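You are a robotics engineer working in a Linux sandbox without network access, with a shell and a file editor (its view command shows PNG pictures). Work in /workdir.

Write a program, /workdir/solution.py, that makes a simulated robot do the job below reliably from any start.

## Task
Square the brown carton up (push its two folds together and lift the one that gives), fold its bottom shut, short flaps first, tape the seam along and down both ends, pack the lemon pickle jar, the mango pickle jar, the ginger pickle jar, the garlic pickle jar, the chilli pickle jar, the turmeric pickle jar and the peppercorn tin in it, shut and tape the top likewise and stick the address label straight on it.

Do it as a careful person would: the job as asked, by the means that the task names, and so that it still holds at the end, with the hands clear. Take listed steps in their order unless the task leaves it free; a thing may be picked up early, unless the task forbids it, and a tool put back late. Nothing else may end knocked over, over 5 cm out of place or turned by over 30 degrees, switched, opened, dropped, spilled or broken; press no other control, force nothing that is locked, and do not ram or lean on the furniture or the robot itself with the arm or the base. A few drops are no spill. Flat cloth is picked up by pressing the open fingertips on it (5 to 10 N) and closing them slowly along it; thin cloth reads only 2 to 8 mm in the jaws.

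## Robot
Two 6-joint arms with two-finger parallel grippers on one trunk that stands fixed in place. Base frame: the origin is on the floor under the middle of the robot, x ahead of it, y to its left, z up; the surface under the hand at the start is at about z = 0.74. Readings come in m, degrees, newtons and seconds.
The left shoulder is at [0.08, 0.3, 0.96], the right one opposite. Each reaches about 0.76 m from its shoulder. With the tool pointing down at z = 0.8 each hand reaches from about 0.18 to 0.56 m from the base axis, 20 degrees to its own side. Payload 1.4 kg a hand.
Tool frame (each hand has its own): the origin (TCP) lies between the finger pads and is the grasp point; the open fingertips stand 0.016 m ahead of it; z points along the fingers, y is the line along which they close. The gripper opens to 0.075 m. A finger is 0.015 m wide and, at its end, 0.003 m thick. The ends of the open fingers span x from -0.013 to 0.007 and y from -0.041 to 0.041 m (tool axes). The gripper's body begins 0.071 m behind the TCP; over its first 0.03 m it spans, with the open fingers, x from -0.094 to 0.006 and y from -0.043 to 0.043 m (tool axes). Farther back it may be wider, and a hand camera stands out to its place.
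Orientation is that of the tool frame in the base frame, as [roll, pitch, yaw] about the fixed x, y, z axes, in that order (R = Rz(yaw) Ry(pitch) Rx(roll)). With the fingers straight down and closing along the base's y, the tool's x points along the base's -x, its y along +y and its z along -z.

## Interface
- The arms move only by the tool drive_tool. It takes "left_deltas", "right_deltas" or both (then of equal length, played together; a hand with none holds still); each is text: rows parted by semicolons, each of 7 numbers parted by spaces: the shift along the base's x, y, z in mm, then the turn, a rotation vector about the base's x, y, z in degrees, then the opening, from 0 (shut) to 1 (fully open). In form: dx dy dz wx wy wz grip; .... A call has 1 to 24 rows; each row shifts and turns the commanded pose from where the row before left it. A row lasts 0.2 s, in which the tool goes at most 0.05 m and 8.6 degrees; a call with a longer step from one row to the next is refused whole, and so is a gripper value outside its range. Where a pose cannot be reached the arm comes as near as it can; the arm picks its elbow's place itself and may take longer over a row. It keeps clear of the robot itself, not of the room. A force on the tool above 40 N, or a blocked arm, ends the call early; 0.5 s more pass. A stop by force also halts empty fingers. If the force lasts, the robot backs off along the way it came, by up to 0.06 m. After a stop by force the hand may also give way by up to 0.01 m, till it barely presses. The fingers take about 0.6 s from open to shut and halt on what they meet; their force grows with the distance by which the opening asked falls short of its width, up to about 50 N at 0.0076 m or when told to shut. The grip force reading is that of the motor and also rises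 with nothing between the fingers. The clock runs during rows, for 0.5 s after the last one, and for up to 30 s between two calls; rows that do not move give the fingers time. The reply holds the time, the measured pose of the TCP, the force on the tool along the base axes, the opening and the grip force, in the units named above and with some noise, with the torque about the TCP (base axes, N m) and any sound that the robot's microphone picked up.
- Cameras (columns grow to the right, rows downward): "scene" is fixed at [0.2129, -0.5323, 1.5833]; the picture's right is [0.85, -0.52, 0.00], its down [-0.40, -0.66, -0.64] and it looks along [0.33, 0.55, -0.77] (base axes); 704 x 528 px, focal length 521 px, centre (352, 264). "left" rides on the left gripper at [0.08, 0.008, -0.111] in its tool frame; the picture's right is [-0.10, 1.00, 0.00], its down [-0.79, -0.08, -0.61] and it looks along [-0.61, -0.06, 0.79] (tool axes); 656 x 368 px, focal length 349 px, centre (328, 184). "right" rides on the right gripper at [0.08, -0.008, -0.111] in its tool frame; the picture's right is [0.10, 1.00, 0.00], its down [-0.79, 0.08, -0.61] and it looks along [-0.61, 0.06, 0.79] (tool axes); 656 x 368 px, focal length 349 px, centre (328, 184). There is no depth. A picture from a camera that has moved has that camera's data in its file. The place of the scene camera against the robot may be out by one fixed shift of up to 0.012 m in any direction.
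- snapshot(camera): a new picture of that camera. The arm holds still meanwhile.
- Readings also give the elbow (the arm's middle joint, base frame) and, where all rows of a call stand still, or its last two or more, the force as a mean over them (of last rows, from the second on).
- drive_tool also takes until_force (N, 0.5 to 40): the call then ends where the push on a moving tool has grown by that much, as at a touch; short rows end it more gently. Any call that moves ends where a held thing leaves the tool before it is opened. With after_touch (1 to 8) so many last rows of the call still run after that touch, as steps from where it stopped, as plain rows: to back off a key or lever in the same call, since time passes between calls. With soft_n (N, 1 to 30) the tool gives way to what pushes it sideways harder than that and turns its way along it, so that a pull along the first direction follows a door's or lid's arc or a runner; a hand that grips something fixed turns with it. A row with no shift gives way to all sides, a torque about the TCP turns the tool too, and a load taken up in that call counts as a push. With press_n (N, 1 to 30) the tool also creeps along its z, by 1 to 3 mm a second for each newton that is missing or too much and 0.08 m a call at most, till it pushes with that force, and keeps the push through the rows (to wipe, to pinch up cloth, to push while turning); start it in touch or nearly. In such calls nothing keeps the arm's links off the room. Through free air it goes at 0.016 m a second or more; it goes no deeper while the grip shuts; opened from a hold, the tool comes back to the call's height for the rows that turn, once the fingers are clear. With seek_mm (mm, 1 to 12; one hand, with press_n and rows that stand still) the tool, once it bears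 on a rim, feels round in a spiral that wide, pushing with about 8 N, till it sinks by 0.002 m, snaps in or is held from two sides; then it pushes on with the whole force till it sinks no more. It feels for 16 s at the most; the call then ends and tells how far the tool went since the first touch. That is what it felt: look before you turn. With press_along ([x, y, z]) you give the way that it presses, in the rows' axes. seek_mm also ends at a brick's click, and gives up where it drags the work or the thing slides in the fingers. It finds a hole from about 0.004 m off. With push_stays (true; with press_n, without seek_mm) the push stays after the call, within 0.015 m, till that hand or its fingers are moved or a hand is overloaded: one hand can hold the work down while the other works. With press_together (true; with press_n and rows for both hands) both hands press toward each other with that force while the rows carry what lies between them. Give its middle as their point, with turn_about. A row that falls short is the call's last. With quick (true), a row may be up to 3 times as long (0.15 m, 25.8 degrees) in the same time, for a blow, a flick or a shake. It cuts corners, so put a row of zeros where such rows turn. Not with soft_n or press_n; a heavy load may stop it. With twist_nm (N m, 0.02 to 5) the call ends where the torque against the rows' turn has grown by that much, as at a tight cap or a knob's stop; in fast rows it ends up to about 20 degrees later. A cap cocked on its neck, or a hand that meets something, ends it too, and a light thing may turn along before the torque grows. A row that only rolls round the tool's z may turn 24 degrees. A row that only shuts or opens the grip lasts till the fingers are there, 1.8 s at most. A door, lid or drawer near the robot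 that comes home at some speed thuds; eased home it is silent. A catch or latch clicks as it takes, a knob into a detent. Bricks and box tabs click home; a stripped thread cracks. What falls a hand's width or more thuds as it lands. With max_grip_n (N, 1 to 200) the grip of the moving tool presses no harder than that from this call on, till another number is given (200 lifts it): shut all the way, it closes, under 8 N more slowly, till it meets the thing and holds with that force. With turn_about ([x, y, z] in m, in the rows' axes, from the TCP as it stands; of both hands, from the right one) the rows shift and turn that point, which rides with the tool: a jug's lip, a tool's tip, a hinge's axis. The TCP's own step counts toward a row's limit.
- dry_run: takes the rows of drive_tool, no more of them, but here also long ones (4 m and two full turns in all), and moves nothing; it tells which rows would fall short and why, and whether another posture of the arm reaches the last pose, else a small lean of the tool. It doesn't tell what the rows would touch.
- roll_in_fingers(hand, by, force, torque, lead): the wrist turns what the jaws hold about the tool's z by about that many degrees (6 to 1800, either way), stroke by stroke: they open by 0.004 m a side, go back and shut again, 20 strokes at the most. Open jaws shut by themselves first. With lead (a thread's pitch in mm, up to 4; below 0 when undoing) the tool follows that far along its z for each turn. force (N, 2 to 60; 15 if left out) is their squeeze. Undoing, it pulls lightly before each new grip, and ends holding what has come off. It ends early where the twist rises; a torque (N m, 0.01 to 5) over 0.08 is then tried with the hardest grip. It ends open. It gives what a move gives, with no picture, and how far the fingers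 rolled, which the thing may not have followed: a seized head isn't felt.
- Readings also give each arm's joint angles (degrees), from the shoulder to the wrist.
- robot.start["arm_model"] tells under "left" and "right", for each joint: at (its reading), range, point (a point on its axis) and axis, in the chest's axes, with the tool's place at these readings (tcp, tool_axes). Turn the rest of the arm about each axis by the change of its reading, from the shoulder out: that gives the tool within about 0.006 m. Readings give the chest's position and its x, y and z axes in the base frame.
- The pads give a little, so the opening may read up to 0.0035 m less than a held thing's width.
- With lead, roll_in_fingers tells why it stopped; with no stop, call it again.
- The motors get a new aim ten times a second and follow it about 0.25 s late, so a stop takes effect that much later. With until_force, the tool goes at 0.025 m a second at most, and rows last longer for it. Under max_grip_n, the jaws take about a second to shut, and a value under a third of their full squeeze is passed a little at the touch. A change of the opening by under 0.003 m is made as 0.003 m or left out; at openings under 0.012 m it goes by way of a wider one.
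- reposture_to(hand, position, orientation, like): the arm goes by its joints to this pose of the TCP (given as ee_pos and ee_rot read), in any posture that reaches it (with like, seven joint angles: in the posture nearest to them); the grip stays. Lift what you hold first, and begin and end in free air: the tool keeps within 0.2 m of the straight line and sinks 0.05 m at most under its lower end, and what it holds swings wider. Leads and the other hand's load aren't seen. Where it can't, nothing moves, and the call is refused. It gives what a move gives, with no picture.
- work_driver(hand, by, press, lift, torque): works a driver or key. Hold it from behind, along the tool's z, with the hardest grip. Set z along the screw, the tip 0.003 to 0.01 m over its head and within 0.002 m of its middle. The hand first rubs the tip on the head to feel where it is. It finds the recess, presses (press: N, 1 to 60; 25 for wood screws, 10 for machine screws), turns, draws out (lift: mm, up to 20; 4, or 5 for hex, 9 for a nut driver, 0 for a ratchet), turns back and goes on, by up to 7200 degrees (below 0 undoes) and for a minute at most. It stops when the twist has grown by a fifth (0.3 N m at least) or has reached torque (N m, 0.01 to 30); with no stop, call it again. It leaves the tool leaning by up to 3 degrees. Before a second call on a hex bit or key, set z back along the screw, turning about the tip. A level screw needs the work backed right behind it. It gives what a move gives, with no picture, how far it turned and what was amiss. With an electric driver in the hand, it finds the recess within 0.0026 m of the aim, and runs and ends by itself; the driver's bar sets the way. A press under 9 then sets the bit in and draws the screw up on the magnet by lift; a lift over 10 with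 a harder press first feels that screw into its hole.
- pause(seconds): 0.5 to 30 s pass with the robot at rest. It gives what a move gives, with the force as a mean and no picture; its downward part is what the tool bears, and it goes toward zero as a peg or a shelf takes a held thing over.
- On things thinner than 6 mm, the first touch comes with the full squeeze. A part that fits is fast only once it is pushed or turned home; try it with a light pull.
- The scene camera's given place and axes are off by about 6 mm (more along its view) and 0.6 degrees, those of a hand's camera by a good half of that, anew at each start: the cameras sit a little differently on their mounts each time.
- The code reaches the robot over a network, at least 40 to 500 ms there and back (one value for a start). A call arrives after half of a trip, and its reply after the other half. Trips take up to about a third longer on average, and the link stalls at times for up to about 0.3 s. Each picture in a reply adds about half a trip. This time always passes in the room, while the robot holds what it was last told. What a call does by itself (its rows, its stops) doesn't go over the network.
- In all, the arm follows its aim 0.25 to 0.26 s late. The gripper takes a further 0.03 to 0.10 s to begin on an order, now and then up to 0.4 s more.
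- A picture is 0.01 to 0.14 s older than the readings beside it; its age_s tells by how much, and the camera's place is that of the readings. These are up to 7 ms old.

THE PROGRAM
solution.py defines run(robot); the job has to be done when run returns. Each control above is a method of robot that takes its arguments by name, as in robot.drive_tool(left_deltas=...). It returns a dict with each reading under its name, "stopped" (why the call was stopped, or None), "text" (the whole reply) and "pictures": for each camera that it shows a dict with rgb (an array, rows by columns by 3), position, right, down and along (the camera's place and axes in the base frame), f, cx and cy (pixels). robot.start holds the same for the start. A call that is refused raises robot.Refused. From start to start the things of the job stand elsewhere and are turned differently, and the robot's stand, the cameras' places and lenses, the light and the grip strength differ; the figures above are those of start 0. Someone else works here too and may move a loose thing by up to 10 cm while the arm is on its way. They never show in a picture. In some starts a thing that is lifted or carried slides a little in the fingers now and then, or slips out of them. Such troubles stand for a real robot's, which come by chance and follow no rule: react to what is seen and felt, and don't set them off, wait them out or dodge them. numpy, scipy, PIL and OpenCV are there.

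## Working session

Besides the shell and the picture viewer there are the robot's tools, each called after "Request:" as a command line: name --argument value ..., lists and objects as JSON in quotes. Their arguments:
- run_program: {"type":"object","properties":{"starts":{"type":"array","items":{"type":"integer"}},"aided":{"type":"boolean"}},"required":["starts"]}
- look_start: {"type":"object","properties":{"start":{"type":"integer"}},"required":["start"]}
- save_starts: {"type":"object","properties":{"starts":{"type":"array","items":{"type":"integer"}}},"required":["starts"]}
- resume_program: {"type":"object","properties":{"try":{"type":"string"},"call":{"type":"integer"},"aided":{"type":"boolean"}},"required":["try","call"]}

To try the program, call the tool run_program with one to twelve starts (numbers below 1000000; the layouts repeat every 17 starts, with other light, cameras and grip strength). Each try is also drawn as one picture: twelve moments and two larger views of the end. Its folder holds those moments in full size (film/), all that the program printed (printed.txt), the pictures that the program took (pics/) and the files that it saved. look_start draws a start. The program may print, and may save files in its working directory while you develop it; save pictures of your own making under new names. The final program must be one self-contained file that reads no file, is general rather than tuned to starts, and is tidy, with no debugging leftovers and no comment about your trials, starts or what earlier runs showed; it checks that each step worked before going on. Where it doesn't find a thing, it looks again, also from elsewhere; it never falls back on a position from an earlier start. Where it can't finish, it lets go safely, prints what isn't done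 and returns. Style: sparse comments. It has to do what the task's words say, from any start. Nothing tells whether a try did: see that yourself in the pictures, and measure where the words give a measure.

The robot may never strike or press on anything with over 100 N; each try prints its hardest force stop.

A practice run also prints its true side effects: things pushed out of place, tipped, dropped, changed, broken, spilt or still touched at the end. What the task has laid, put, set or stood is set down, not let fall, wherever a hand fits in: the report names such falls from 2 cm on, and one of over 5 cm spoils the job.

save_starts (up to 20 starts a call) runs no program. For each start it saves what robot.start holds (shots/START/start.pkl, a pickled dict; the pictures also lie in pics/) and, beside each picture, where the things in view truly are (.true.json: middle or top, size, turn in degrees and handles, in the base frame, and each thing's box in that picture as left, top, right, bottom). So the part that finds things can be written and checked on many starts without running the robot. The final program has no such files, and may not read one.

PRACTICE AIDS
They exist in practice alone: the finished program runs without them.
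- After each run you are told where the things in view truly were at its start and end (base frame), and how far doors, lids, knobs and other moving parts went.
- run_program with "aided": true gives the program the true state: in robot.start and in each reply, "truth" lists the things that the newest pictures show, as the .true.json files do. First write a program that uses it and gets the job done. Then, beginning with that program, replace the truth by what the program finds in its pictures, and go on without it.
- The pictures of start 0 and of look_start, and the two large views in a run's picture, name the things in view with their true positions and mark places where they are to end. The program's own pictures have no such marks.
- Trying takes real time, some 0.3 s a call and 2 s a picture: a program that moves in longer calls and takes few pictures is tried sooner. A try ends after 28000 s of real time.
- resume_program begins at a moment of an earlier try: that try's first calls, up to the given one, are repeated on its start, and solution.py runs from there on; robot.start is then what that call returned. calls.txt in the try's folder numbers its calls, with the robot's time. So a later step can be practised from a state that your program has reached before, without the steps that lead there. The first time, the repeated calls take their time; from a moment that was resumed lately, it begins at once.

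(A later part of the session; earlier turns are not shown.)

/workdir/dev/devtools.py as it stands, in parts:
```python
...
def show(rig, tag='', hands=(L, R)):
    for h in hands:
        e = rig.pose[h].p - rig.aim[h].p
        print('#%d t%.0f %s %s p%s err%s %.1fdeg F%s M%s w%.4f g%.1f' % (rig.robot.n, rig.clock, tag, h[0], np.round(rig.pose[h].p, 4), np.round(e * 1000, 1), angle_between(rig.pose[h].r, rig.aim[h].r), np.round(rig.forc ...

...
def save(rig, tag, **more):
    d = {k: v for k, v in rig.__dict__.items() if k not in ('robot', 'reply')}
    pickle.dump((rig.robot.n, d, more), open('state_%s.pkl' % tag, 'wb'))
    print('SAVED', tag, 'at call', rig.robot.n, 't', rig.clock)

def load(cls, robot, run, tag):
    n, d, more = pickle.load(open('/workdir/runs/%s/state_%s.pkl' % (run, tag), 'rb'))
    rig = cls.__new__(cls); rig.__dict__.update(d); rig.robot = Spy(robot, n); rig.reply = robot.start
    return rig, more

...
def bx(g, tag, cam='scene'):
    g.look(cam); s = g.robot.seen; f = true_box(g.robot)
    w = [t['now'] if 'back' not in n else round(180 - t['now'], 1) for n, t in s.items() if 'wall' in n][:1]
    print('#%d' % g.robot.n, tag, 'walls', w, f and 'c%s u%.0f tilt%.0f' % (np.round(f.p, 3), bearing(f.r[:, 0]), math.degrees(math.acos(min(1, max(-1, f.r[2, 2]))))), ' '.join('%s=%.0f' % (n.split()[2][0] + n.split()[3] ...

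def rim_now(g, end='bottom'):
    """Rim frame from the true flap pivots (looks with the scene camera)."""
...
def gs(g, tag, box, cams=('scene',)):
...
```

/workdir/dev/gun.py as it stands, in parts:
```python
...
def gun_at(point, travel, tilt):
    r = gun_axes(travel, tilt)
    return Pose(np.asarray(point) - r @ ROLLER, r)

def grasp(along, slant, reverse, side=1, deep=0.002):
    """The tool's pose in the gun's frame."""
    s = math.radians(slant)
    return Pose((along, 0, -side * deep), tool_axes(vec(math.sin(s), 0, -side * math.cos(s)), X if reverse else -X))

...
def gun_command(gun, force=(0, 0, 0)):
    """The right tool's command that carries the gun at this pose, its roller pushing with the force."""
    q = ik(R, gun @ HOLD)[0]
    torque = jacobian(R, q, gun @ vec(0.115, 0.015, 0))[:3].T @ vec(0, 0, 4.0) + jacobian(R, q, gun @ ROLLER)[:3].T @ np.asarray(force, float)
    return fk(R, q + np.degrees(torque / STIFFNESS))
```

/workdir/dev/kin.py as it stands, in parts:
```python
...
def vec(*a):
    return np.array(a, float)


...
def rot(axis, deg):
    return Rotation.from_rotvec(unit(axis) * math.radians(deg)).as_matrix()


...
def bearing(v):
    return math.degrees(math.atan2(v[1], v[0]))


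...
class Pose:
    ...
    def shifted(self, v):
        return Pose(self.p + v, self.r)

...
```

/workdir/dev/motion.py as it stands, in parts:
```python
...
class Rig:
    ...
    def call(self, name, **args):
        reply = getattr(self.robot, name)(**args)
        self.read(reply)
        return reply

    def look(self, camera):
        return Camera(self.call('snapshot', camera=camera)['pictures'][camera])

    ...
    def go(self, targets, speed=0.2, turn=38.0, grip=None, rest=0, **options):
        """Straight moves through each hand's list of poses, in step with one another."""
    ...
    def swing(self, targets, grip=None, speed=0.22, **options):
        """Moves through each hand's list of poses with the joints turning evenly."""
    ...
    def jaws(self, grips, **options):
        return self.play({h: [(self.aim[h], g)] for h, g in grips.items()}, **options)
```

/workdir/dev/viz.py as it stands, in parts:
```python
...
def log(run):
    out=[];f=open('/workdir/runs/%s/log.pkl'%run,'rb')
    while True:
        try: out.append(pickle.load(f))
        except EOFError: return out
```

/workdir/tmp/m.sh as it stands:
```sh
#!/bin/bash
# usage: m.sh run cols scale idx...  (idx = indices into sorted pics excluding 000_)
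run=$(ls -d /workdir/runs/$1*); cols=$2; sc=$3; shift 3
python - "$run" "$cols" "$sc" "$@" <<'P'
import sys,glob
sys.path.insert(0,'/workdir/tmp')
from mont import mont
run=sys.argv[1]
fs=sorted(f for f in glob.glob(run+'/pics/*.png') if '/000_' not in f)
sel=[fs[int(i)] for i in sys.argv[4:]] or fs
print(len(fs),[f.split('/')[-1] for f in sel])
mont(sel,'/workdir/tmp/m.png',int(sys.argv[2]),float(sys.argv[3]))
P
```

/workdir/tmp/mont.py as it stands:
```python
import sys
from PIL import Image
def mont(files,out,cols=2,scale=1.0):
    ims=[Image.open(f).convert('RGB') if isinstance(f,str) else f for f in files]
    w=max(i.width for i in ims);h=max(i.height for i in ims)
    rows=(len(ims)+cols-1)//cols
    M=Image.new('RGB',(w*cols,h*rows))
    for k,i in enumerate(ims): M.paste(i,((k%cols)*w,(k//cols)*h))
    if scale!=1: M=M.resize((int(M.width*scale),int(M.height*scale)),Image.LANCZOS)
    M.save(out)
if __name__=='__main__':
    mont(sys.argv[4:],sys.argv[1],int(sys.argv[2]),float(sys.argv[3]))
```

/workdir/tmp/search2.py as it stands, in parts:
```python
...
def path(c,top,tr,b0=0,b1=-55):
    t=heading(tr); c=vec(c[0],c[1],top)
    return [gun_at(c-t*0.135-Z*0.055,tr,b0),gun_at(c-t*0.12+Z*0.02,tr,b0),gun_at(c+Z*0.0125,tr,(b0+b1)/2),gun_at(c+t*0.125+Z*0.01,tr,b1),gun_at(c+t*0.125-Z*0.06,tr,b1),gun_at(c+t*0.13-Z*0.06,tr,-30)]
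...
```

Request:
resume_program --try "036_start6" --call 159 --aided true

```text
start 6: the program ran to its end; ended at 296 s after 40 calls; force stops 0; side effects: pc mango on the floor; pc carton back bottom is still touched; pc carton front bottom is still touched; pc gun is still touched; pc mango was dropped, not set down; picture: runs/040_start6/film.png
truly, at the start (base frame, m): brown carton middle [0.435, 0.03, 0.742], turned -90.0 degrees; lemon pickle jar middle [0.26, 0.24, 0.775], turned -124.0 degrees; brown carton inside top [0.393, 0.03, 0.823], turned -90.0 degrees; mango pickle jar middle [0.376, 0.186, 0.775], turned -51.0 degrees; ginger pickle jar middle [0.609, 0.344, 0.775], turned -44.0 degrees; garlic pickle jar middle [0.402, 0.403, 0.775], turned 85.0 degrees; chilli pickle jar middle [0.565, 0.22, 0.775], turned 149.0 degrees; turmeric pickle jar middle [0.604, 0.131, 0.775], turned -24.0 degrees; peppercorn tin middle [0.643, 0.263, 0.766], turned 78.0 degrees; address label middle [0.65, -0.31, 0.815], turned -90.0 degrees; brown carton back bottom flap middle [0.346, -0.13, 0.751], turned to 0.0 degrees (shut 90.0, open 0.0); brown carton front bottom flap middle [0.346, 0.03, 0.742], turned to 0.0 degrees (shut 90.0, open 0.0); brown carton left bottom flap middle [0.35, 0.06, 0.748], turned to 0.0 degrees (shut 90.0, open 0.0); brown carton right bottom flap middle [0.35, -0.16, 0.745], turned to -0.0 degrees (shut 90.0, open 0.0); brown carton back wall middle [0.435, -0.13, 0.751], turned to 178.0 degrees (shut 90.0, open 0.0); brown carton left wall middle [0.435, 0.06, 0.748], turned to 2.0 degrees (shut 90.0, open 0.0)
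truly, at the end (base frame, m): brown carton middle [0.393, -0.098, 0.869], turned -53.0 degrees; lemon pickle jar middle [0.26, 0.24, 0.775], turned -124.0 degrees; brown carton inside top [0.458, -0.049, 0.911], turned -53.0 degrees; mango pickle jar middle [0.23, 0.473, 0.025], turned -90.0 degrees; ginger pickle jar middle [0.609, 0.344, 0.775], turned -44.0 degrees; address label middle [0.65, -0.31, 0.815], turned -90.0 degrees; brown carton left bottom flap middle [0.414, 0.008, 0.907], turned to 98.1 degrees (shut 90.0, open 0.0); red tape gun middle [0.583, -0.222, 0.995], turned 150.0 degrees; brown carton left wall middle [0.39, 0.04, 0.869], turned to 89.9 degrees (shut 90.0, open 0.0); brown carton back bottom flap middle [0.491, -0.024, 0.922], turned to 82.6 degrees (shut 90.0, open 0.0); brown carton front bottom flap middle [0.425, -0.074, 0.916], turned to 90.8 degrees (shut 90.0, open 0.0); brown carton back wall middle [0.523, 0.001, 0.869], turned to 90.1 degrees (shut 90.0, open 0.0); brown carton right bottom flap middle [0.501, -0.106, 0.906], turned to 99.7 degrees (shut 90.0, open 0.0); brown carton right wall middle [0.526, -0.138, 0.869], turned to 89.9 degrees (shut 90.0, open 0.0); brown carton front top flap middle [0.394, -0.098, 0.78], turned to 1.7 degrees (shut 90.0, open 0.0); brown carton right top flap middle [0.525, -0.138, 0.784], turned to -0.0 degrees (shut 90.0, open 0.0)
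truly, parts that move: brown carton back bottom flap turns from 90 (shut) to 0 (open) degrees: 0 at the start, 0 to 90.8 on the way, 82.6 at the end; brown carton front bottom flap turns from 90 (shut) to 0 (open) degrees: 0 at the start, 0 to 90.8 on the way, 90.8 at the end; brown carton left bottom flap turns from 90 (shut) to 0 (open) degrees: 0 at the start, 0 to 98.2 on the way, 98.1 at the end; brown carton right bottom flap turns from 90 (shut) to 0 (open) degrees: -0 at the start, -0 to 99.8 on the way, 99.7 at the end; brown carton back wall turns from 90 (shut) to 0 (open) degrees: 178 at the start, 88.2 to 178 on the way, 90.1 at the end; brown carton left wall turns from 90 (shut) to 0 (open) degrees: 2 at the start, 2 to 91.8 on the way, 89.9 at the end; brown carton right wall turns from 90 (shut) to 0 (open) degrees: 91.8 at the start, 89.8 to 91.8 on the way, 89.9 at the end; brown carton front top flap turns from 90 (shut) to 0 (open) degrees: 0.8 at the start, 0.8 to 3.3 on the way, 1.7 at the end
     3 [(7, -0.3), (1, 0.2)]
     17 [(24, -1.1), (14, 0.6)]
     30 [(29, -1.0), (25, 1.0)]
     41 [(34, -0.3), (39, 1.2)]
     50 [(44, 0.3), (48, 1.4)]
     60 [(59, 0.4), (62, 1.2)]
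True
#168 sym walls [89.8] c[ 0.458 -0.048  0.869] u127 tilt179 bb=62 fb=71 ft=1 lb=98 rb=100 
#170 shut walls [89.8] c[ 0.455 -0.05   0.869] u127 tilt179 bb=68 fb=91 ft=3 lb=98 lt=1 rb=100 
#173 shut walls [89.8] c[ 0.455 -0.05   0.869] u127 tilt179 bb=91 fb=76 ft=3 lb=98 rb=100 
#176 free walls [89.8] c[ 0.457 -0.049  0.869] u127 tilt180 bb=50 fb=50 lb=98 rb=100 
#180 over walls [89.8] c[ 0.457 -0.049  0.869] u127 tilt180 bb=50 fb=50 lb=98 rb=100 
SAVED over at call 180 t 260.6
[ 0.0711 -0.003   0.0809]
#183 hold walls [89.8] c[ 0.457 -0.047  0.869] u127 tilt180 bb=82 fb=91 lb=98 
[ 0.0789 -0.0005  0.0035]
SAVED hold at call 184 t 266.0
#194 t286 shut r p[ 0.4269 -0.4107  0.7655] err[ 0.8 -0.   4.5] 1.0deg F[-0.4  0.3  3. ] M[-0.23  0.02  0.06] w0.0220 g58.8
#199 upright roller [-0.161  0.01  -0.053] beta 2 roll 2 yaw -0 F [-6. -7. -2.] [-0.001  0.001 -0.048] bb=83 fb=91 ft=2 
SAVED upright at call 199 t 295.0
```

```bash
cd /workdir; cat > solution.py <<'E'
import sys; sys.path.insert(0,'/workdir/dev')
from job import *
from devtools import *
def run(robot):
    g,m=load(Job,robot,'040_start6','upright')
    g.go({L:g.aim[L]},grip={L:0.6},rest=3); box=rim_now(g); seam=bearing(box.r[:,0]); bx(g,'hold')
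    def at(x,z,beta,F=(0,0,0),speed=0.05,tag='',cams=('scene',)):
        g.go({R:gun_command(gun_at(box@vec(x,0,z),seam,beta),box.r@vec(*F))},speed=speed,rest=2); gs(g,tag,box,cams)
    at(-0.16,0.03,0,speed=0.1,tag='high',cams=(L,'scene'))
    at(-0.155,-0.05,3,speed=0.1,tag='off'); save(g,'off',box=box)
    at(-0.139,-0.05,3,(3,0,0),tag='touch')
    at(-0.139,0.0,3,(3,0,0),tag='edge')
    at(-0.132,0.016,0,(1,0,-1),tag='corner',cams=(L,'scene'))
    at(-0.11,0.0145,-5,(2,0,-5),tag='top',cams=(L,'scene'))
    at(-0.06,0.0145,-10,(2,0,-5),tag='top',cams=(L,'scene'))
    save(g,'top',box=box)
E
```

```text
(no output)
```

Request:
resume_program --try "040_start6" --call 199 --aided true

```text
start 6: the program ran to its end; ended at 318 s after 21 calls; force stops 0; side effects: pc mango on the floor; pc carton back bottom is still touched; pc carton front bottom is still touched; pc mango was dropped, not set down; picture: runs/041_start6/film.png
truly, at the start (base frame, m): brown carton middle [0.435, 0.03, 0.742], turned -90.0 degrees; lemon pickle jar middle [0.26, 0.24, 0.775], turned -124.0 degrees; brown carton inside top [0.393, 0.03, 0.823], turned -90.0 degrees; mango pickle jar middle [0.376, 0.186, 0.775], turned -51.0 degrees; ginger pickle jar middle [0.609, 0.344, 0.775], turned -44.0 degrees; garlic pickle jar middle [0.402, 0.403, 0.775], turned 85.0 degrees; chilli pickle jar middle [0.565, 0.22, 0.775], turned 149.0 degrees; turmeric pickle jar middle [0.604, 0.131, 0.775], turned -24.0 degrees; peppercorn tin middle [0.643, 0.263, 0.766], turned 78.0 degrees; address label middle [0.65, -0.31, 0.815], turned -90.0 degrees; brown carton back bottom flap middle [0.346, -0.13, 0.751], turned to 0.0 degrees (shut 90.0, open 0.0);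 brown carton front bottom flap middle [0.346, 0.03, 0.742], turned to 0.0 degrees (shut 90.0, open 0.0); brown carton left bottom flap middle [0.35, 0.06, 0.748], turned to 0.0 degrees (shut 90.0, open 0.0); brown carton right bottom flap middle [0.35, -0.16, 0.745], turned to -0.0 degrees (shut 90.0, open 0.0); brown carton back wall middle [0.435, -0.13, 0.751], turned to 178.0 degrees (shut 90.0, open 0.0); brown carton left wall middle [0.435, 0.06, 0.748], turned to 2.0 degrees (shut 90.0, open 0.0)
truly, at the end (base frame, m): brown carton middle [0.393, -0.103, 0.869], turned -52.0 degrees; lemon pickle jar middle [0.26, 0.24, 0.775], turned -124.0 degrees; brown carton inside top [0.458, -0.053, 0.911], turned -52.0 degrees; mango pickle jar middle [0.23, 0.473, 0.025], turned -90.0 degrees; chilli pickle jar middle [0.565, 0.22, 0.775], turned 149.0 degrees; turmeric pickle jar middle [0.604, 0.131, 0.775], turned -24.0 degrees; peppercorn tin middle [0.643, 0.263, 0.766], turned 78.0 degrees; address label middle [0.65, -0.31, 0.815], turned -90.0 degrees; brown carton left bottom flap middle [0.415, 0.003, 0.908], turned to 97.9 degrees (shut 90.0, open 0.0); brown carton left wall middle [0.39, 0.036, 0.869], turned to 89.6 degrees (shut 90.0, open 0.0); brown carton back bottom flap middle [0.492, -0.028, 0.927], turned to 75.9 degrees (shut 90.0, open 0.0); brown carton front bottom flap middle [0.425, -0.078, 0.922], turned to 82.4 degrees (shut 90.0, open 0.0); brown carton back wall middle [0.524, -0.003, 0.869], turned to 90.4 degrees (shut 90.0, open 0.0); brown carton right bottom flap middle [0.502, -0.11, 0.906], turned to 99.6 degrees (shut 90.0, open 0.0); brown carton right wall middle [0.527, -0.142, 0.869], turned to 89.6 degrees (shut 90.0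, open 0.0); brown carton front top flap middle [0.394, -0.102, 0.78], turned to 1.8 degrees (shut 90.0, open 0.0)
truly, parts that move: brown carton back bottom flap turns from 90 (shut) to 0 (open) degrees: 0 at the start, 0 to 90.8 on the way, 75.9 at the end; brown carton front bottom flap turns from 90 (shut) to 0 (open) degrees: 0 at the start, 0 to 90.8 on the way, 82.4 at the end; brown carton left bottom flap turns from 90 (shut) to 0 (open) degrees: 0 at the start, 0 to 98.2 on the way, 97.9 at the end; brown carton right bottom flap turns from 90 (shut) to 0 (open) degrees: -0 at the start, -0 to 99.8 on the way, 99.6 at the end; brown carton back wall turns from 90 (shut) to 0 (open) degrees: 178 at the start, 88.2 to 178 on the way, 90.4 at the end; brown carton left wall turns from 90 (shut) to 0 (open) degrees: 2 at the start, 2 to 91.8 on the way, 89.6 at the end; brown carton right wall turns from 90 (shut) to 0 (open) degrees: 91.8 at the start, 89.6 to 91.8 on the way, 89.6 at the end; brown carton front top flap turns from 90 (shut) to 0 (open) degrees: 0.8 at the start, 0.8 to 3.3 on the way, 1.8 at the end
#202 hold walls [89.6] c[ 0.458 -0.054  0.869] u128 tilt179 bb=77 fb=83 ft=2 lb=98 rb=100 rt=-0 
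#205 high roller [-0.168 -0.014  0.015] beta -3 roll -4 yaw 0 F [-0.  0. -3.] [-0.001  0.001 -0.048] bb=77 fb=83 ft=2 
#207 off roller [-0.166 -0.019 -0.048] beta -1 roll -5 yaw 0 F [ 0. -0.  2.] [-0.001  0.    -0.048] bb=76 fb=83 ft=2 
SAVED off at call 207 t 303.5
#209 touch roller [-0.108 -0.013 -0.064] beta 6 roll -3 yaw -2 F [-2. -2. -0.] [-0.     0.001 -0.048] bb=76 fb=83 ft=2 
#211 edge roller [-0.105 -0.01  -0.017] beta 6 roll -3 yaw -2 F [-0.  0. -2.] [-0.001  0.    -0.048] bb=76 fb=83 ft=2 
#214 corner roller [-0.121 -0.012 -0.003] beta 0 roll -4 yaw -1 F [-1. -1. -2.] [-0.001  0.    -0.048] bb=76 fb=83 ft=2 
#217 top roller [-0.084  0.001 -0.029] beta -1 roll 0 yaw -1 F [-2. -3.  1.] [-0.001  0.    -0.048] bb=76 fb=82 ft=2 
#220 top roller [-0.033  0.003 -0.031] beta -6 roll 1 yaw -2 F [-1. -2. -0.] [-0.    -0.    -0.048] bb=76 fb=82 
SAVED top at call 220 t 317.5
```

```bash
cd /workdir; tmp/m.sh 041 2 1 2 6 -4 -3 -2 -1
```

```text
14 ['254_scene.png', '261_scene.png', '268_left.png', '269_scene.png', '271_left.png', '272_scene.png']
```

View /workdir/tmp/m.png

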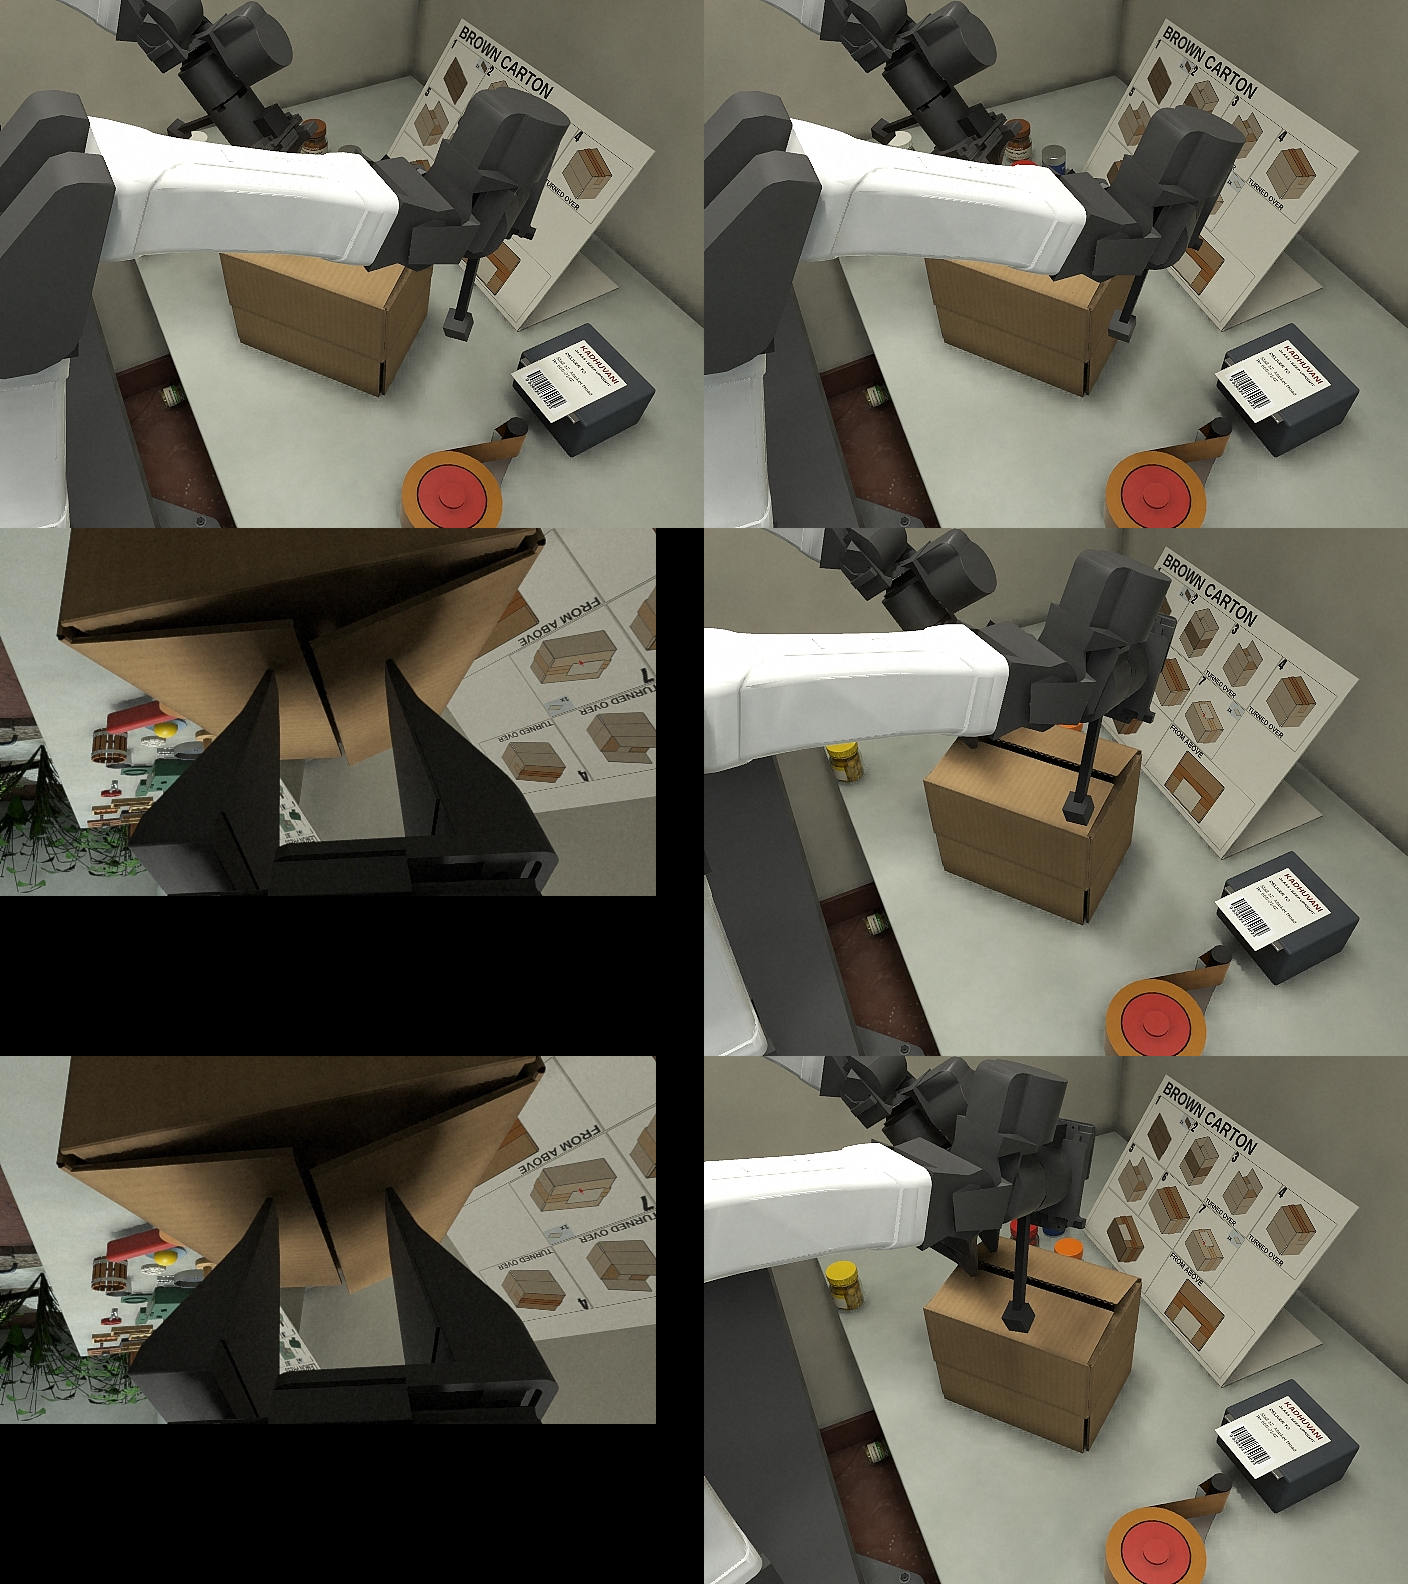

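```bash
cd /workdir; tail -n 12 runs/040_start6/calls.txt | cut -c1-170; echo; head -n 3 runs/041_start6/calls.txt | cut -c1-200; echo ...; grep -n "" runs/041_start6/calls.txt | sed -n '192,204p' | cut -c1-170; python - <<'E'
import sys; sys.path.insert(0,'/workdir/dev')
from viz import *
for n,name,a,r in log('041_start6')[:2]:
    print(n,name,r.get('clock'),r.get('right_width'),r.get('right_ee_pos'),r.get('right_gripper_force'),r.get('left_ee_pos'),r.get('left_wrist_force'))
for n,name,a,r in log('040_start6')[-4:]:
    print(n,name,r.get('clock'),r.get('right_width'),r.get('right_ee_pos'),r.get('right_gripper_force'),r.get('left_ee_pos'),r.get('left_wrist_force'))
E
```

```text
188 275.0 s drive_tool
189 276.2 s drive_tool
190 277.3 s drive_tool
191 282.7 s drive_tool
192 283.0 s snapshot
193 284.7 s drive_tool
194 286.4 s drive_tool
195 289.0 s drive_tool
196 289.2 s snapshot
197 295.0 s drive_tool
198 295.2 s snapshot
199 295.6 s snapshot

1 0.9 s reposture_to
2 1.9 s reposture_to
3 3.5 s drive_tool
...
192:192 283.0 s snapshot
193:193 284.7 s drive_tool
194:194 286.4 s drive_tool
195:195 289.1 s drive_tool
196:196 289.4 s snapshot
197:197 295.1 s drive_tool
198:198 295.4 s snapshot
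199:199 295.8 s snapshot
200:200 297.7 s drive_tool
201:201 298.0 s snapshot
202:202 298.4 s snapshot
203:203 300.5 s drive_tool
204:204 300.8 s snapshot
200 drive_tool 297.7 0.0 [0.5856, -0.2047, 1.054] 44.8 [0.4092, 0.0188, 0.9435] [-0.4, 1.7, 3.7]
201 snapshot None None None None None None
196 snapshot None None None None None None
197 drive_tool 295.0 0.0217 [0.5805, -0.2067, 1.047] 58.3 [0.4036, 0.0227, 0.9327] [-1.2, 3.6, 17.9]
198 snapshot None None None None None None
199 snapshot None None None None None None
```

```bash
cd /workdir; cat > solution.py <<'E'
import sys; sys.path.insert(0,'/workdir/dev')
from job import *
from devtools import *
def run(robot):
    g,m=load(Job,robot,'040_start6','hold')
    g.call('pause',seconds=0.5); show(g,'0',[L])
    g.go({L:g.aim[L]},rest=1); show(g,'still',[L])
    g.go({L:g.aim[L]},grip={L:0.6},rest=3); show(g,'narrow',[L]); bx(g,'hold')
    G=Pose((0.34,-0.387,0.769)); N=grasp(0.015,0,0,deep=0.008)
    g.go({R:G@N},rest=2); g.jaws({R:0})
    G2=Pose((0.40,-0.45,0.769),rot(Z,55))
    g.go({R:[(G@N).shifted((0,0,0.03)),(G2@N).shifted((0,0,0.03))]},speed=0.12,rest=1)
    g.go({R:[(G2@N).shifted((0,0,0.003))]},speed=0.06,rest=2)
    g.jaws({R:0.7}); g.go({R:(G2@N).shifted((0,0,0.07))})
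    V=grasp(0.05,20,1,deep=0.008)
    g.swing({R:(G2@V).shifted((0,0,0.07))}); g.look('scene'); t=g.robot.seen.get('red tape gun'); print(t['handles'],t['yaw'])
    G2=Pose(t['handles'][0],rot(Z,t['yaw']))
    g.go({R:G2@V},rest=2); g.jaws({R:0}); show(g,'shut',[R]); g.look(R)
    g.go({R:(G2@V).shifted((0,0,0.16))},speed=0.1,rest=1); show(g,'lift')
    box=rim_now(g); seam=bearing(box.r[:,0])
    T=gun_command(gun_at(box@vec(-0.17,0,-0.04),seam,0))
    g.swing({R:[T.shifted(vec(0,-0.06,0.04)),T]}); gs(g,'upright',box); show(g,'up')
    save(g,'upright',box=box)
E
```

```text
(no output)
```

Request:
resume_program --try "040_start6" --call 184 --aided true

```text
start 6: the program ran to its end; ended at 300 s after 19 calls; force stops 0; side effects: pc mango on the floor; pc carton back bottom is still touched; pc carton front bottom is still touched; pc gun is still touched; pc mango was dropped, not set down; picture: runs/042_start6/film.png
truly, at the start (base frame, m): brown carton middle [0.435, 0.03, 0.742], turned -90.0 degrees; lemon pickle jar middle [0.26, 0.24, 0.775], turned -124.0 degrees; brown carton inside top [0.393, 0.03, 0.823], turned -90.0 degrees; mango pickle jar middle [0.376, 0.186, 0.775], turned -51.0 degrees; ginger pickle jar middle [0.609, 0.344, 0.775], turned -44.0 degrees; garlic pickle jar middle [0.402, 0.403, 0.775], turned 85.0 degrees; chilli pickle jar middle [0.565, 0.22, 0.775], turned 149.0 degrees; turmeric pickle jar middle [0.604, 0.131, 0.775], turned -24.0 degrees; peppercorn tin middle [0.643, 0.263, 0.766], turned 78.0 degrees; address label middle [0.65, -0.31, 0.815], turned -90.0 degrees; brown carton back bottom flap middle [0.346, -0.13, 0.751], turned to 0.0 degrees (shut 90.0, open 0.0); brown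 carton front bottom flap middle [0.346, 0.03, 0.742], turned to 0.0 degrees (shut 90.0, open 0.0); brown carton left bottom flap middle [0.35, 0.06, 0.748], turned to 0.0 degrees (shut 90.0, open 0.0); brown carton right bottom flap middle [0.35, -0.16, 0.745], turned to -0.0 degrees (shut 90.0, open 0.0); brown carton back wall middle [0.435, -0.13, 0.751], turned to 178.0 degrees (shut 90.0, open 0.0); brown carton left wall middle [0.435, 0.06, 0.748], turned to 2.0 degrees (shut 90.0, open 0.0)
truly, at the end (base frame, m): brown carton middle [0.397, -0.095, 0.869], turned -53.0 degrees; lemon pickle jar middle [0.26, 0.24, 0.775], turned -124.0 degrees; brown carton inside top [0.463, -0.045, 0.911], turned -53.0 degrees; mango pickle jar middle [0.23, 0.473, 0.025], turned -90.0 degrees; ginger pickle jar middle [0.609, 0.344, 0.775], turned -44.0 degrees; address label middle [0.65, -0.31, 0.815], turned -90.0 degrees; brown carton left bottom flap middle [0.419, 0.012, 0.906], turned to 99.5 degrees (shut 90.0, open 0.0); red tape gun middle [0.587, -0.221, 0.995], turned 153.0 degrees; brown carton left wall middle [0.395, 0.044, 0.869], turned to 90.0 degrees (shut 90.0, open 0.0); brown carton front bottom flap middle [0.43, -0.07, 0.916], turned to 90.9 degrees (shut 90.0, open 0.0); brown carton back bottom flap middle [0.495, -0.02, 0.918], turned to 88.5 degrees (shut 90.0, open 0.0); brown carton back wall middle [0.528, 0.004, 0.869], turned to 90.0 degrees (shut 90.0, open 0.0); brown carton right bottom flap middle [0.506, -0.102, 0.906], turned to 99.7 degrees (shut 90.0, open 0.0); brown carton right wall middle [0.53, -0.134, 0.869], turned to 90.0 degrees (shut 90.0, open 0.0); brown carton front top flap middle [0.396, -0.096, 0.78], turned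 to -2.3 degrees (shut 90.0, open 0.0); brown carton right top flap middle [0.53, -0.134, 0.784], turned to -0.0 degrees (shut 90.0, open 0.0)
truly, parts that move: brown carton back bottom flap turns from 90 (shut) to 0 (open) degrees: 0 at the start, 0 to 90.8 on the way, 88.5 at the end; brown carton front bottom flap turns from 90 (shut) to 0 (open) degrees: 0 at the start, 0 to 90.9 on the way, 90.9 at the end; brown carton left bottom flap turns from 90 (shut) to 0 (open) degrees: 0 at the start, 0 to 99.5 on the way, 99.5 at the end; brown carton right bottom flap turns from 90 (shut) to 0 (open) degrees: -0 at the start, -0 to 99.8 on the way, 99.7 at the end; brown carton back wall turns from 90 (shut) to 0 (open) degrees: 178 at the start, 88.2 to 178 on the way, 90 at the end; brown carton left wall turns from 90 (shut) to 0 (open) degrees: 2 at the start, 2 to 91.8 on the way, 90 at the end; brown carton right wall turns from 90 (shut) to 0 (open) degrees: 91.8 at the start, 89.8 to 91.8 on the way, 90 at the end; brown carton front top flap turns from 90 (shut) to 0 (open) degrees: 0.8 at the start, -2.7 to 3.3 on the way, -2.3 at the end
#185 t268 0 l p[0.4035 0.0227 0.9329] err[ 36.6 -28.1  64.8] 14.3deg F[-3.   3.3 17.7] M[-0.15  0.16 -0.03] w0.0747 g0.1
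#186 t269 still l p[0.4035 0.0227 0.9329] err[ 36.6 -28.1  64.8] 14.3deg F[-2.9  3.1 18. ] M[-0.12  0.13 -0.03] w0.0747 g0.0
#187 t271 narrow l p[0.4002 0.02   0.9313] err[ 33.3 -30.8  63.2] 13.9deg F[-2.4  1.9 17.8] M[-0.06  0.15 -0.02] w0.0450 g2.1
#188 hold walls [89.9] c[ 0.462 -0.044  0.869] u127 tilt180 bb=88 fb=91 lb=99 
[[0.391, -0.45, 0.769]] 50.0
#198 t291 shut r p[ 0.4241 -0.4108  0.7654] err[1.  0.9 4.4] 1.0deg F[-0.3  0.3  2.2] M[-0.15 -0.02  0.08] w0.0220 g58.8
#200 t294 lift l p[0.4001 0.0196 0.9312] err[ 33.2 -31.2  63.1] 13.9deg F[-3.2  2.9 18.8] M[-0.14  0.1  -0.01] w0.0450 g0.4
#200 t294 lift r p[ 0.4148 -0.4119  0.9   ] err[ -8.3  -0.2 -21. ] 3.7deg F[ 0.3  0.3 -5.4] M[-0.17  0.04  0.01] w0.0220 g58.3
#203 upright roller [-0.164  0.011 -0.053] beta 1 roll 3 yaw -0 F [-5. -6. -3.] [-0.     0.001 -0.048] bb=88 fb=91 ft=-2 
#203 t300 up l p[0.4001 0.0196 0.9312] err[ 33.2 -31.2  63.1] 14.0deg F[-1.7  1.8 17.9] M[-0.12  0.13 -0.01] w0.0450 g0.3
#203 t300 up r p[ 0.5851 -0.2061  1.0463] err[ -6.7  -2.5 -44.9] 8.0deg F[ 7.3 -0.3 -3. ] M[0.05 0.04 0.04] w0.0220 g58.6
SAVED upright at call 203 t 299.8
```

```bash
cd /workdir; cat > solution.py <<'E'
import sys; sys.path.insert(0,'/workdir/dev')
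from job import *
from devtools import *
def run(robot):
    g,m=load(Job,robot,'042_start6','upright')
    g.call('pause',seconds=0.5); show(g)
    if g.width[R]<0.01: return
    box=rim_now(g); seam=bearing(box.r[:,0]); bx(g,'hold')
    def at(x,z,beta,F=(0,0,0),speed=0.05,tag='',cams=('scene',)):
        g.go({R:gun_command(gun_at(box@vec(x,0,z),seam,beta),box.r@vec(*F))},speed=speed,rest=2); gs(g,tag,box,cams)
    at(-0.16,0.03,0,speed=0.1,tag='high',cams=(L,'scene'))
    at(-0.155,-0.05,3,speed=0.1,tag='off'); save(g,'off',box=box)
    at(-0.139,-0.05,3,(3,0,0),tag='touch')
    at(-0.139,0.0,3,(3,0,0),tag='edge')
    at(-0.132,0.016,0,(1,0,-1),tag='corner',cams=(L,'scene'))
    at(-0.11,0.0145,-5,(2,0,-5),tag='top',cams=(L,'scene'))
    at(-0.06,0.0145,-10,(2,0,-5),tag='top',cams=(L,'scene'))
    save(g,'top',box=box)
E
```

```text
(no output)
```

Request:
resume_program --try "042_start6" --call 203 --aided true

```text
start 6: the program ran to its end; ended at 322 s after 21 calls; force stops 0; side effects: pc mango on the floor; pc carton back bottom is still touched; pc carton front bottom is still touched; pc gun is still touched; pc mango was dropped, not set down; picture: runs/043_start6/film.png
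truly, at the start (base frame, m): brown carton middle [0.435, 0.03, 0.742], turned -90.0 degrees; lemon pickle jar middle [0.26, 0.24, 0.775], turned -124.0 degrees; brown carton inside top [0.393, 0.03, 0.823], turned -90.0 degrees; mango pickle jar middle [0.376, 0.186, 0.775], turned -51.0 degrees; ginger pickle jar middle [0.609, 0.344, 0.775], turned -44.0 degrees; garlic pickle jar middle [0.402, 0.403, 0.775], turned 85.0 degrees; chilli pickle jar middle [0.565, 0.22, 0.775], turned 149.0 degrees; turmeric pickle jar middle [0.604, 0.131, 0.775], turned -24.0 degrees; peppercorn tin middle [0.643, 0.263, 0.766], turned 78.0 degrees; address label middle [0.65, -0.31, 0.815], turned -90.0 degrees; brown carton back bottom flap middle [0.346, -0.13, 0.751], turned to 0.0 degrees (shut 90.0, open 0.0); brown carton front bottom flap middle [0.346, 0.03, 0.742], turned to 0.0 degrees (shut 90.0, open 0.0); brown carton left bottom flap middle [0.35, 0.06, 0.748], turned to 0.0 degrees (shut 90.0, open 0.0); brown carton right bottom flap middle [0.35, -0.16, 0.745], turned to -0.0 degrees (shut 90.0, open 0.0); brown carton back wall middle [0.435, -0.13, 0.751], turned to 178.0 degrees (shut 90.0, open 0.0); brown carton left wall middle [0.435, 0.06, 0.748], turned to 2.0 degrees (shut 90.0, open 0.0)
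truly, at the end (base frame, m): brown carton middle [0.397, -0.095, 0.869], turned -53.0 degrees; lemon pickle jar middle [0.26, 0.24, 0.775], turned -124.0 degrees; brown carton inside top [0.462, -0.045, 0.911], turned -53.0 degrees; mango pickle jar middle [0.23, 0.473, 0.025], turned -90.0 degrees; ginger pickle jar middle [0.609, 0.344, 0.775], turned -44.0 degrees; garlic pickle jar middle [0.402, 0.403, 0.775], turned 85.0 degrees; chilli pickle jar middle [0.565, 0.22, 0.775], turned 149.0 degrees; turmeric pickle jar middle [0.604, 0.131, 0.775], turned -24.0 degrees; peppercorn tin middle [0.643, 0.263, 0.766], turned 78.0 degrees; address label middle [0.65, -0.31, 0.815], turned -90.0 degrees; brown carton left bottom flap middle [0.419, 0.012, 0.906], turned to 99.5 degrees (shut 90.0, open 0.0); red tape gun middle [0.537, -0.166, 1.04], turned -71.0 degrees; brown carton left wall middle [0.395, 0.044, 0.869], turned to 90.0 degrees (shut 90.0, open 0.0); brown carton front bottom flap middle [0.429, -0.07, 0.917], turned to 90.9 degrees (shut 90.0, open 0.0); brown carton back bottom flap middle [0.495, -0.02, 0.918], turned to 88.6 degrees (shut 90.0, open 0.0); brown carton back wall middle [0.527, 0.004, 0.869], turned to 90.0 degrees (shut 90.0, open 0.0)
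truly, parts that move: brown carton back bottom flap turns from 90 (shut) to 0 (open) degrees: 0 at the start, 0 to 88.6 on the way, 88.6 at the end; brown carton front bottom flap turns from 90 (shut) to 0 (open) degrees: 0 at the start, 0 to 90.9 on the way, 90.9 at the end; brown carton left bottom flap turns from 90 (shut) to 0 (open) degrees: 0 at the start, 0 to 99.5 on the way, 99.5 at the end; brown carton right bottom flap turns from 90 (shut) to 0 (open) degrees: -0 at the start, -0 to 99.7 on the way, 99.7 at the end; brown carton back wall turns from 90 (shut) to 0 (open) degrees: 178 at the start, 90 to 178 on the way, 90 at the end; brown carton left wall turns from 90 (shut) to 0 (open) degrees: 2 at the start, 2 to 90 on the way, 90 at the end; brown carton right wall turns from 90 (shut) to 0 (open) degrees: 90 at the start, 90 to 90 on the way, 90 at the end; brown carton front top flap turns from 90 (shut) to 0 (open) degrees: -2.3 at the start, -2.3 to -2.1 on the way, -2.1 at the end
#204 t302  l p[0.4002 0.0196 0.9312] err[ 33.3 -31.2  63.1] 14.0deg F[-2.3  2.2 18. ] M[-0.11  0.17  0.02] w0.0446 g0.6
#204 t302  r p[ 0.5851 -0.2053  1.0459] err[ -6.7  -1.7 -45.3] 8.1deg F[ 4.5 -0.2 -3.1] M[0.04 0.07 0.07] w0.0220 g57.8
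#206 hold walls [90.0] c[ 0.462 -0.046  0.869] u127 tilt179 bb=88 fb=91 ft=-2 lb=100 rb=100 rt=-0 
#209 high roller [-0.158  0.009  0.014] beta 1 roll 2 yaw -0 F [ 0.  1. -7.] [ 0.     0.001 -0.048] bb=88 fb=91 ft=-2 
#211 off roller [-0.152  0.008 -0.05 ] beta 3 roll 2 yaw 1 F [ 0. -0. -2.] [-0.     0.001 -0.048] bb=88 fb=91 ft=-2 
SAVED off at call 211 t 307.3
#213 touch roller [-0.14   0.003 -0.057] beta 4 roll 1 yaw 0 F [-7. -4. -3.] [-0.     0.001 -0.048] bb=88 fb=91 ft=-2 
#215 edge roller [-0.139  0.003 -0.012] beta 4 roll 2 yaw 0 F [-2.  1. -7.] [-0.     0.001 -0.048] bb=88 fb=91 ft=-2 
#218 corner roller [-0.14   0.008 -0.004] beta -0 roll 2 yaw 1 F [-2.  1. -7.] [-0.     0.001 -0.048] bb=88 fb=91 ft=-2 
#221 top roller [-0.137  0.017 -0.016] beta -7 roll 4 yaw 3 F [-8. -5. -1.] [ 0.     0.001 -0.048] bb=88 fb=91 ft=-2 
#224 top roller [-0.129  0.02  -0.009] beta -17 roll 4 yaw 6 F [-11.  -4.  -2.] [ 0.002  0.    -0.048] bb=89 fb=91 
SAVED top at call 224 t 321.3
```

```bash
cd /workdir; tmp/m.sh 043 2 0.85 2 6 -4 -3 -2 -1
```

```text
14 ['260_scene.png', '267_scene.png', '274_left.png', '275_scene.png', '277_left.png', '278_scene.png']
```

View /workdir/tmp/m.png

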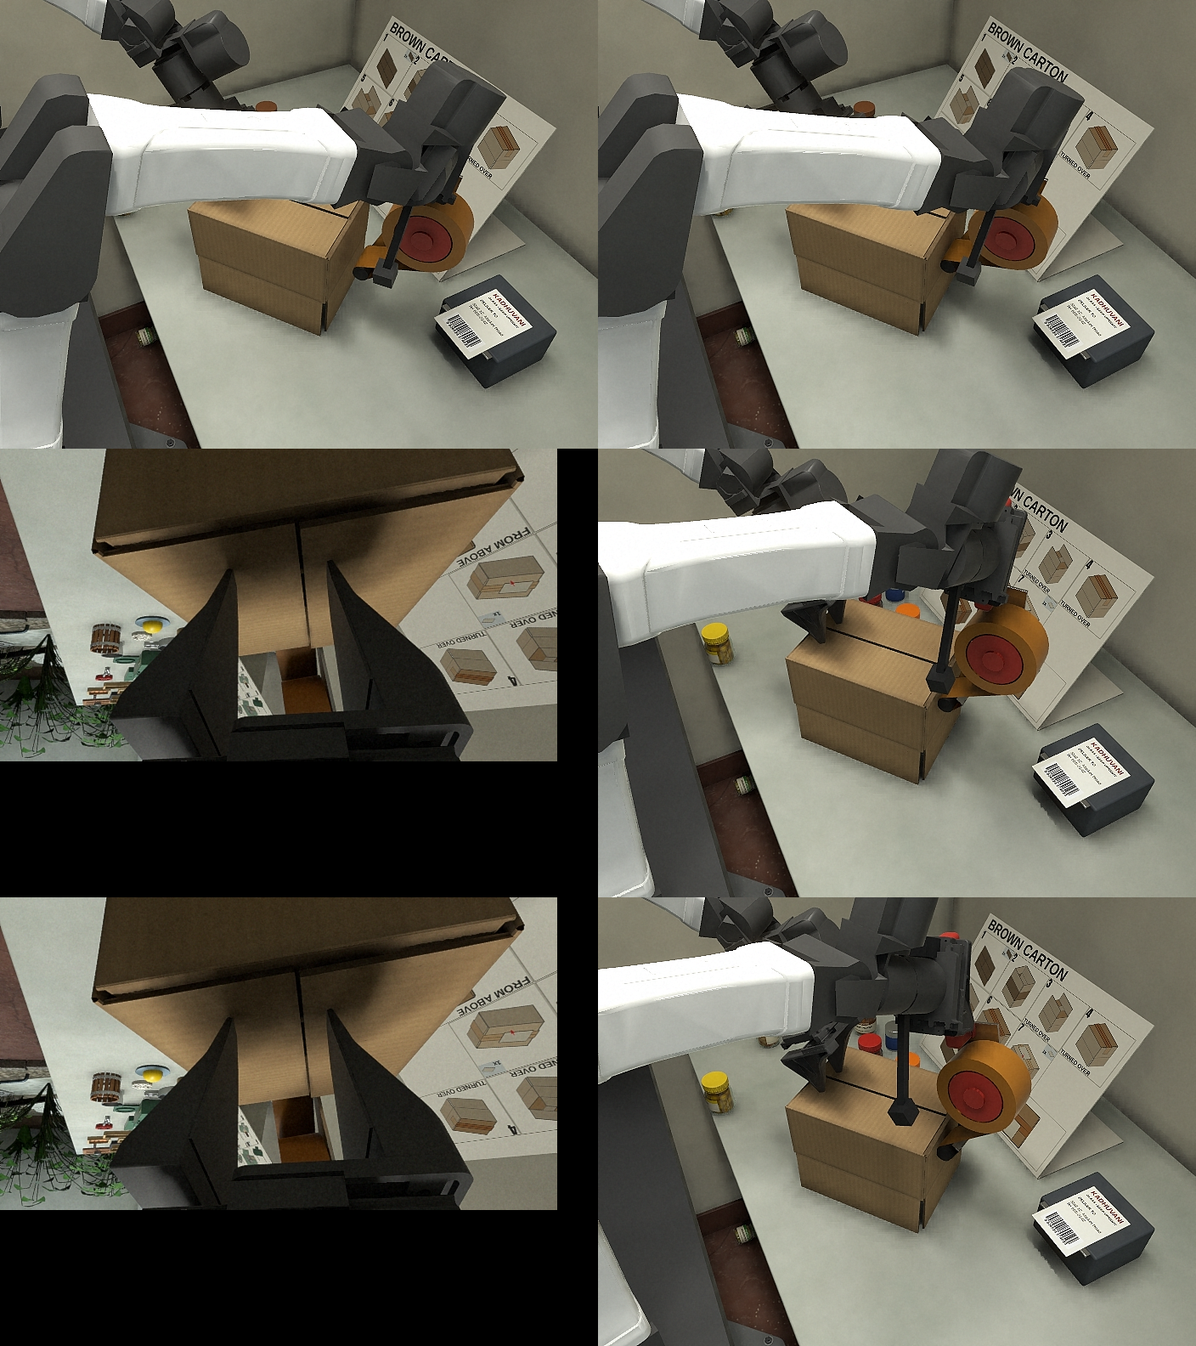

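```bash
cd /workdir; cat > solution.py <<'E'
import sys; sys.path.insert(0,'/workdir/dev')
from job import *
from devtools import *
def run(robot):
    g,m=load(Job,robot,'043_start6','off'); box=m['box']; seam=bearing(box.r[:,0])
    def at(x,z,beta,F=(0,0,0),speed=0.05,tag='',cams=('scene',),y=-0.005):
        g.go({R:gun_command(gun_at(box@vec(x,y,z),seam,beta),box.r@vec(*F))},speed=speed,rest=1); gs(g,tag,box,cams)
    at(-0.139,-0.04,3,(4,0,0),tag='touch4',cams=())
    at(-0.139,-0.04,3,(6,0,0),tag='touch6')
    at(-0.139,-0.01,3,(6,0,1),tag='wall')
    at(-0.139,0.015,3,(3,0,2),tag='edge',cams=(L,'scene'))
    at(-0.135,0.045,0,(0,0,2),tag='above',cams=(L,'scene'))
    at(-0.10,0.04,-5,(2,0,0),tag='over',cams=(L,'scene'))
    at(-0.08,0.0145,-10,(3,0,-5),tag='top',cams=(L,'scene'))
    at(-0.04,0.0145,-10,(3,0,-5),tag='top',cams=(L,'scene'))
    save(g,'top',box=box)
E
```

```text
(no output)
```

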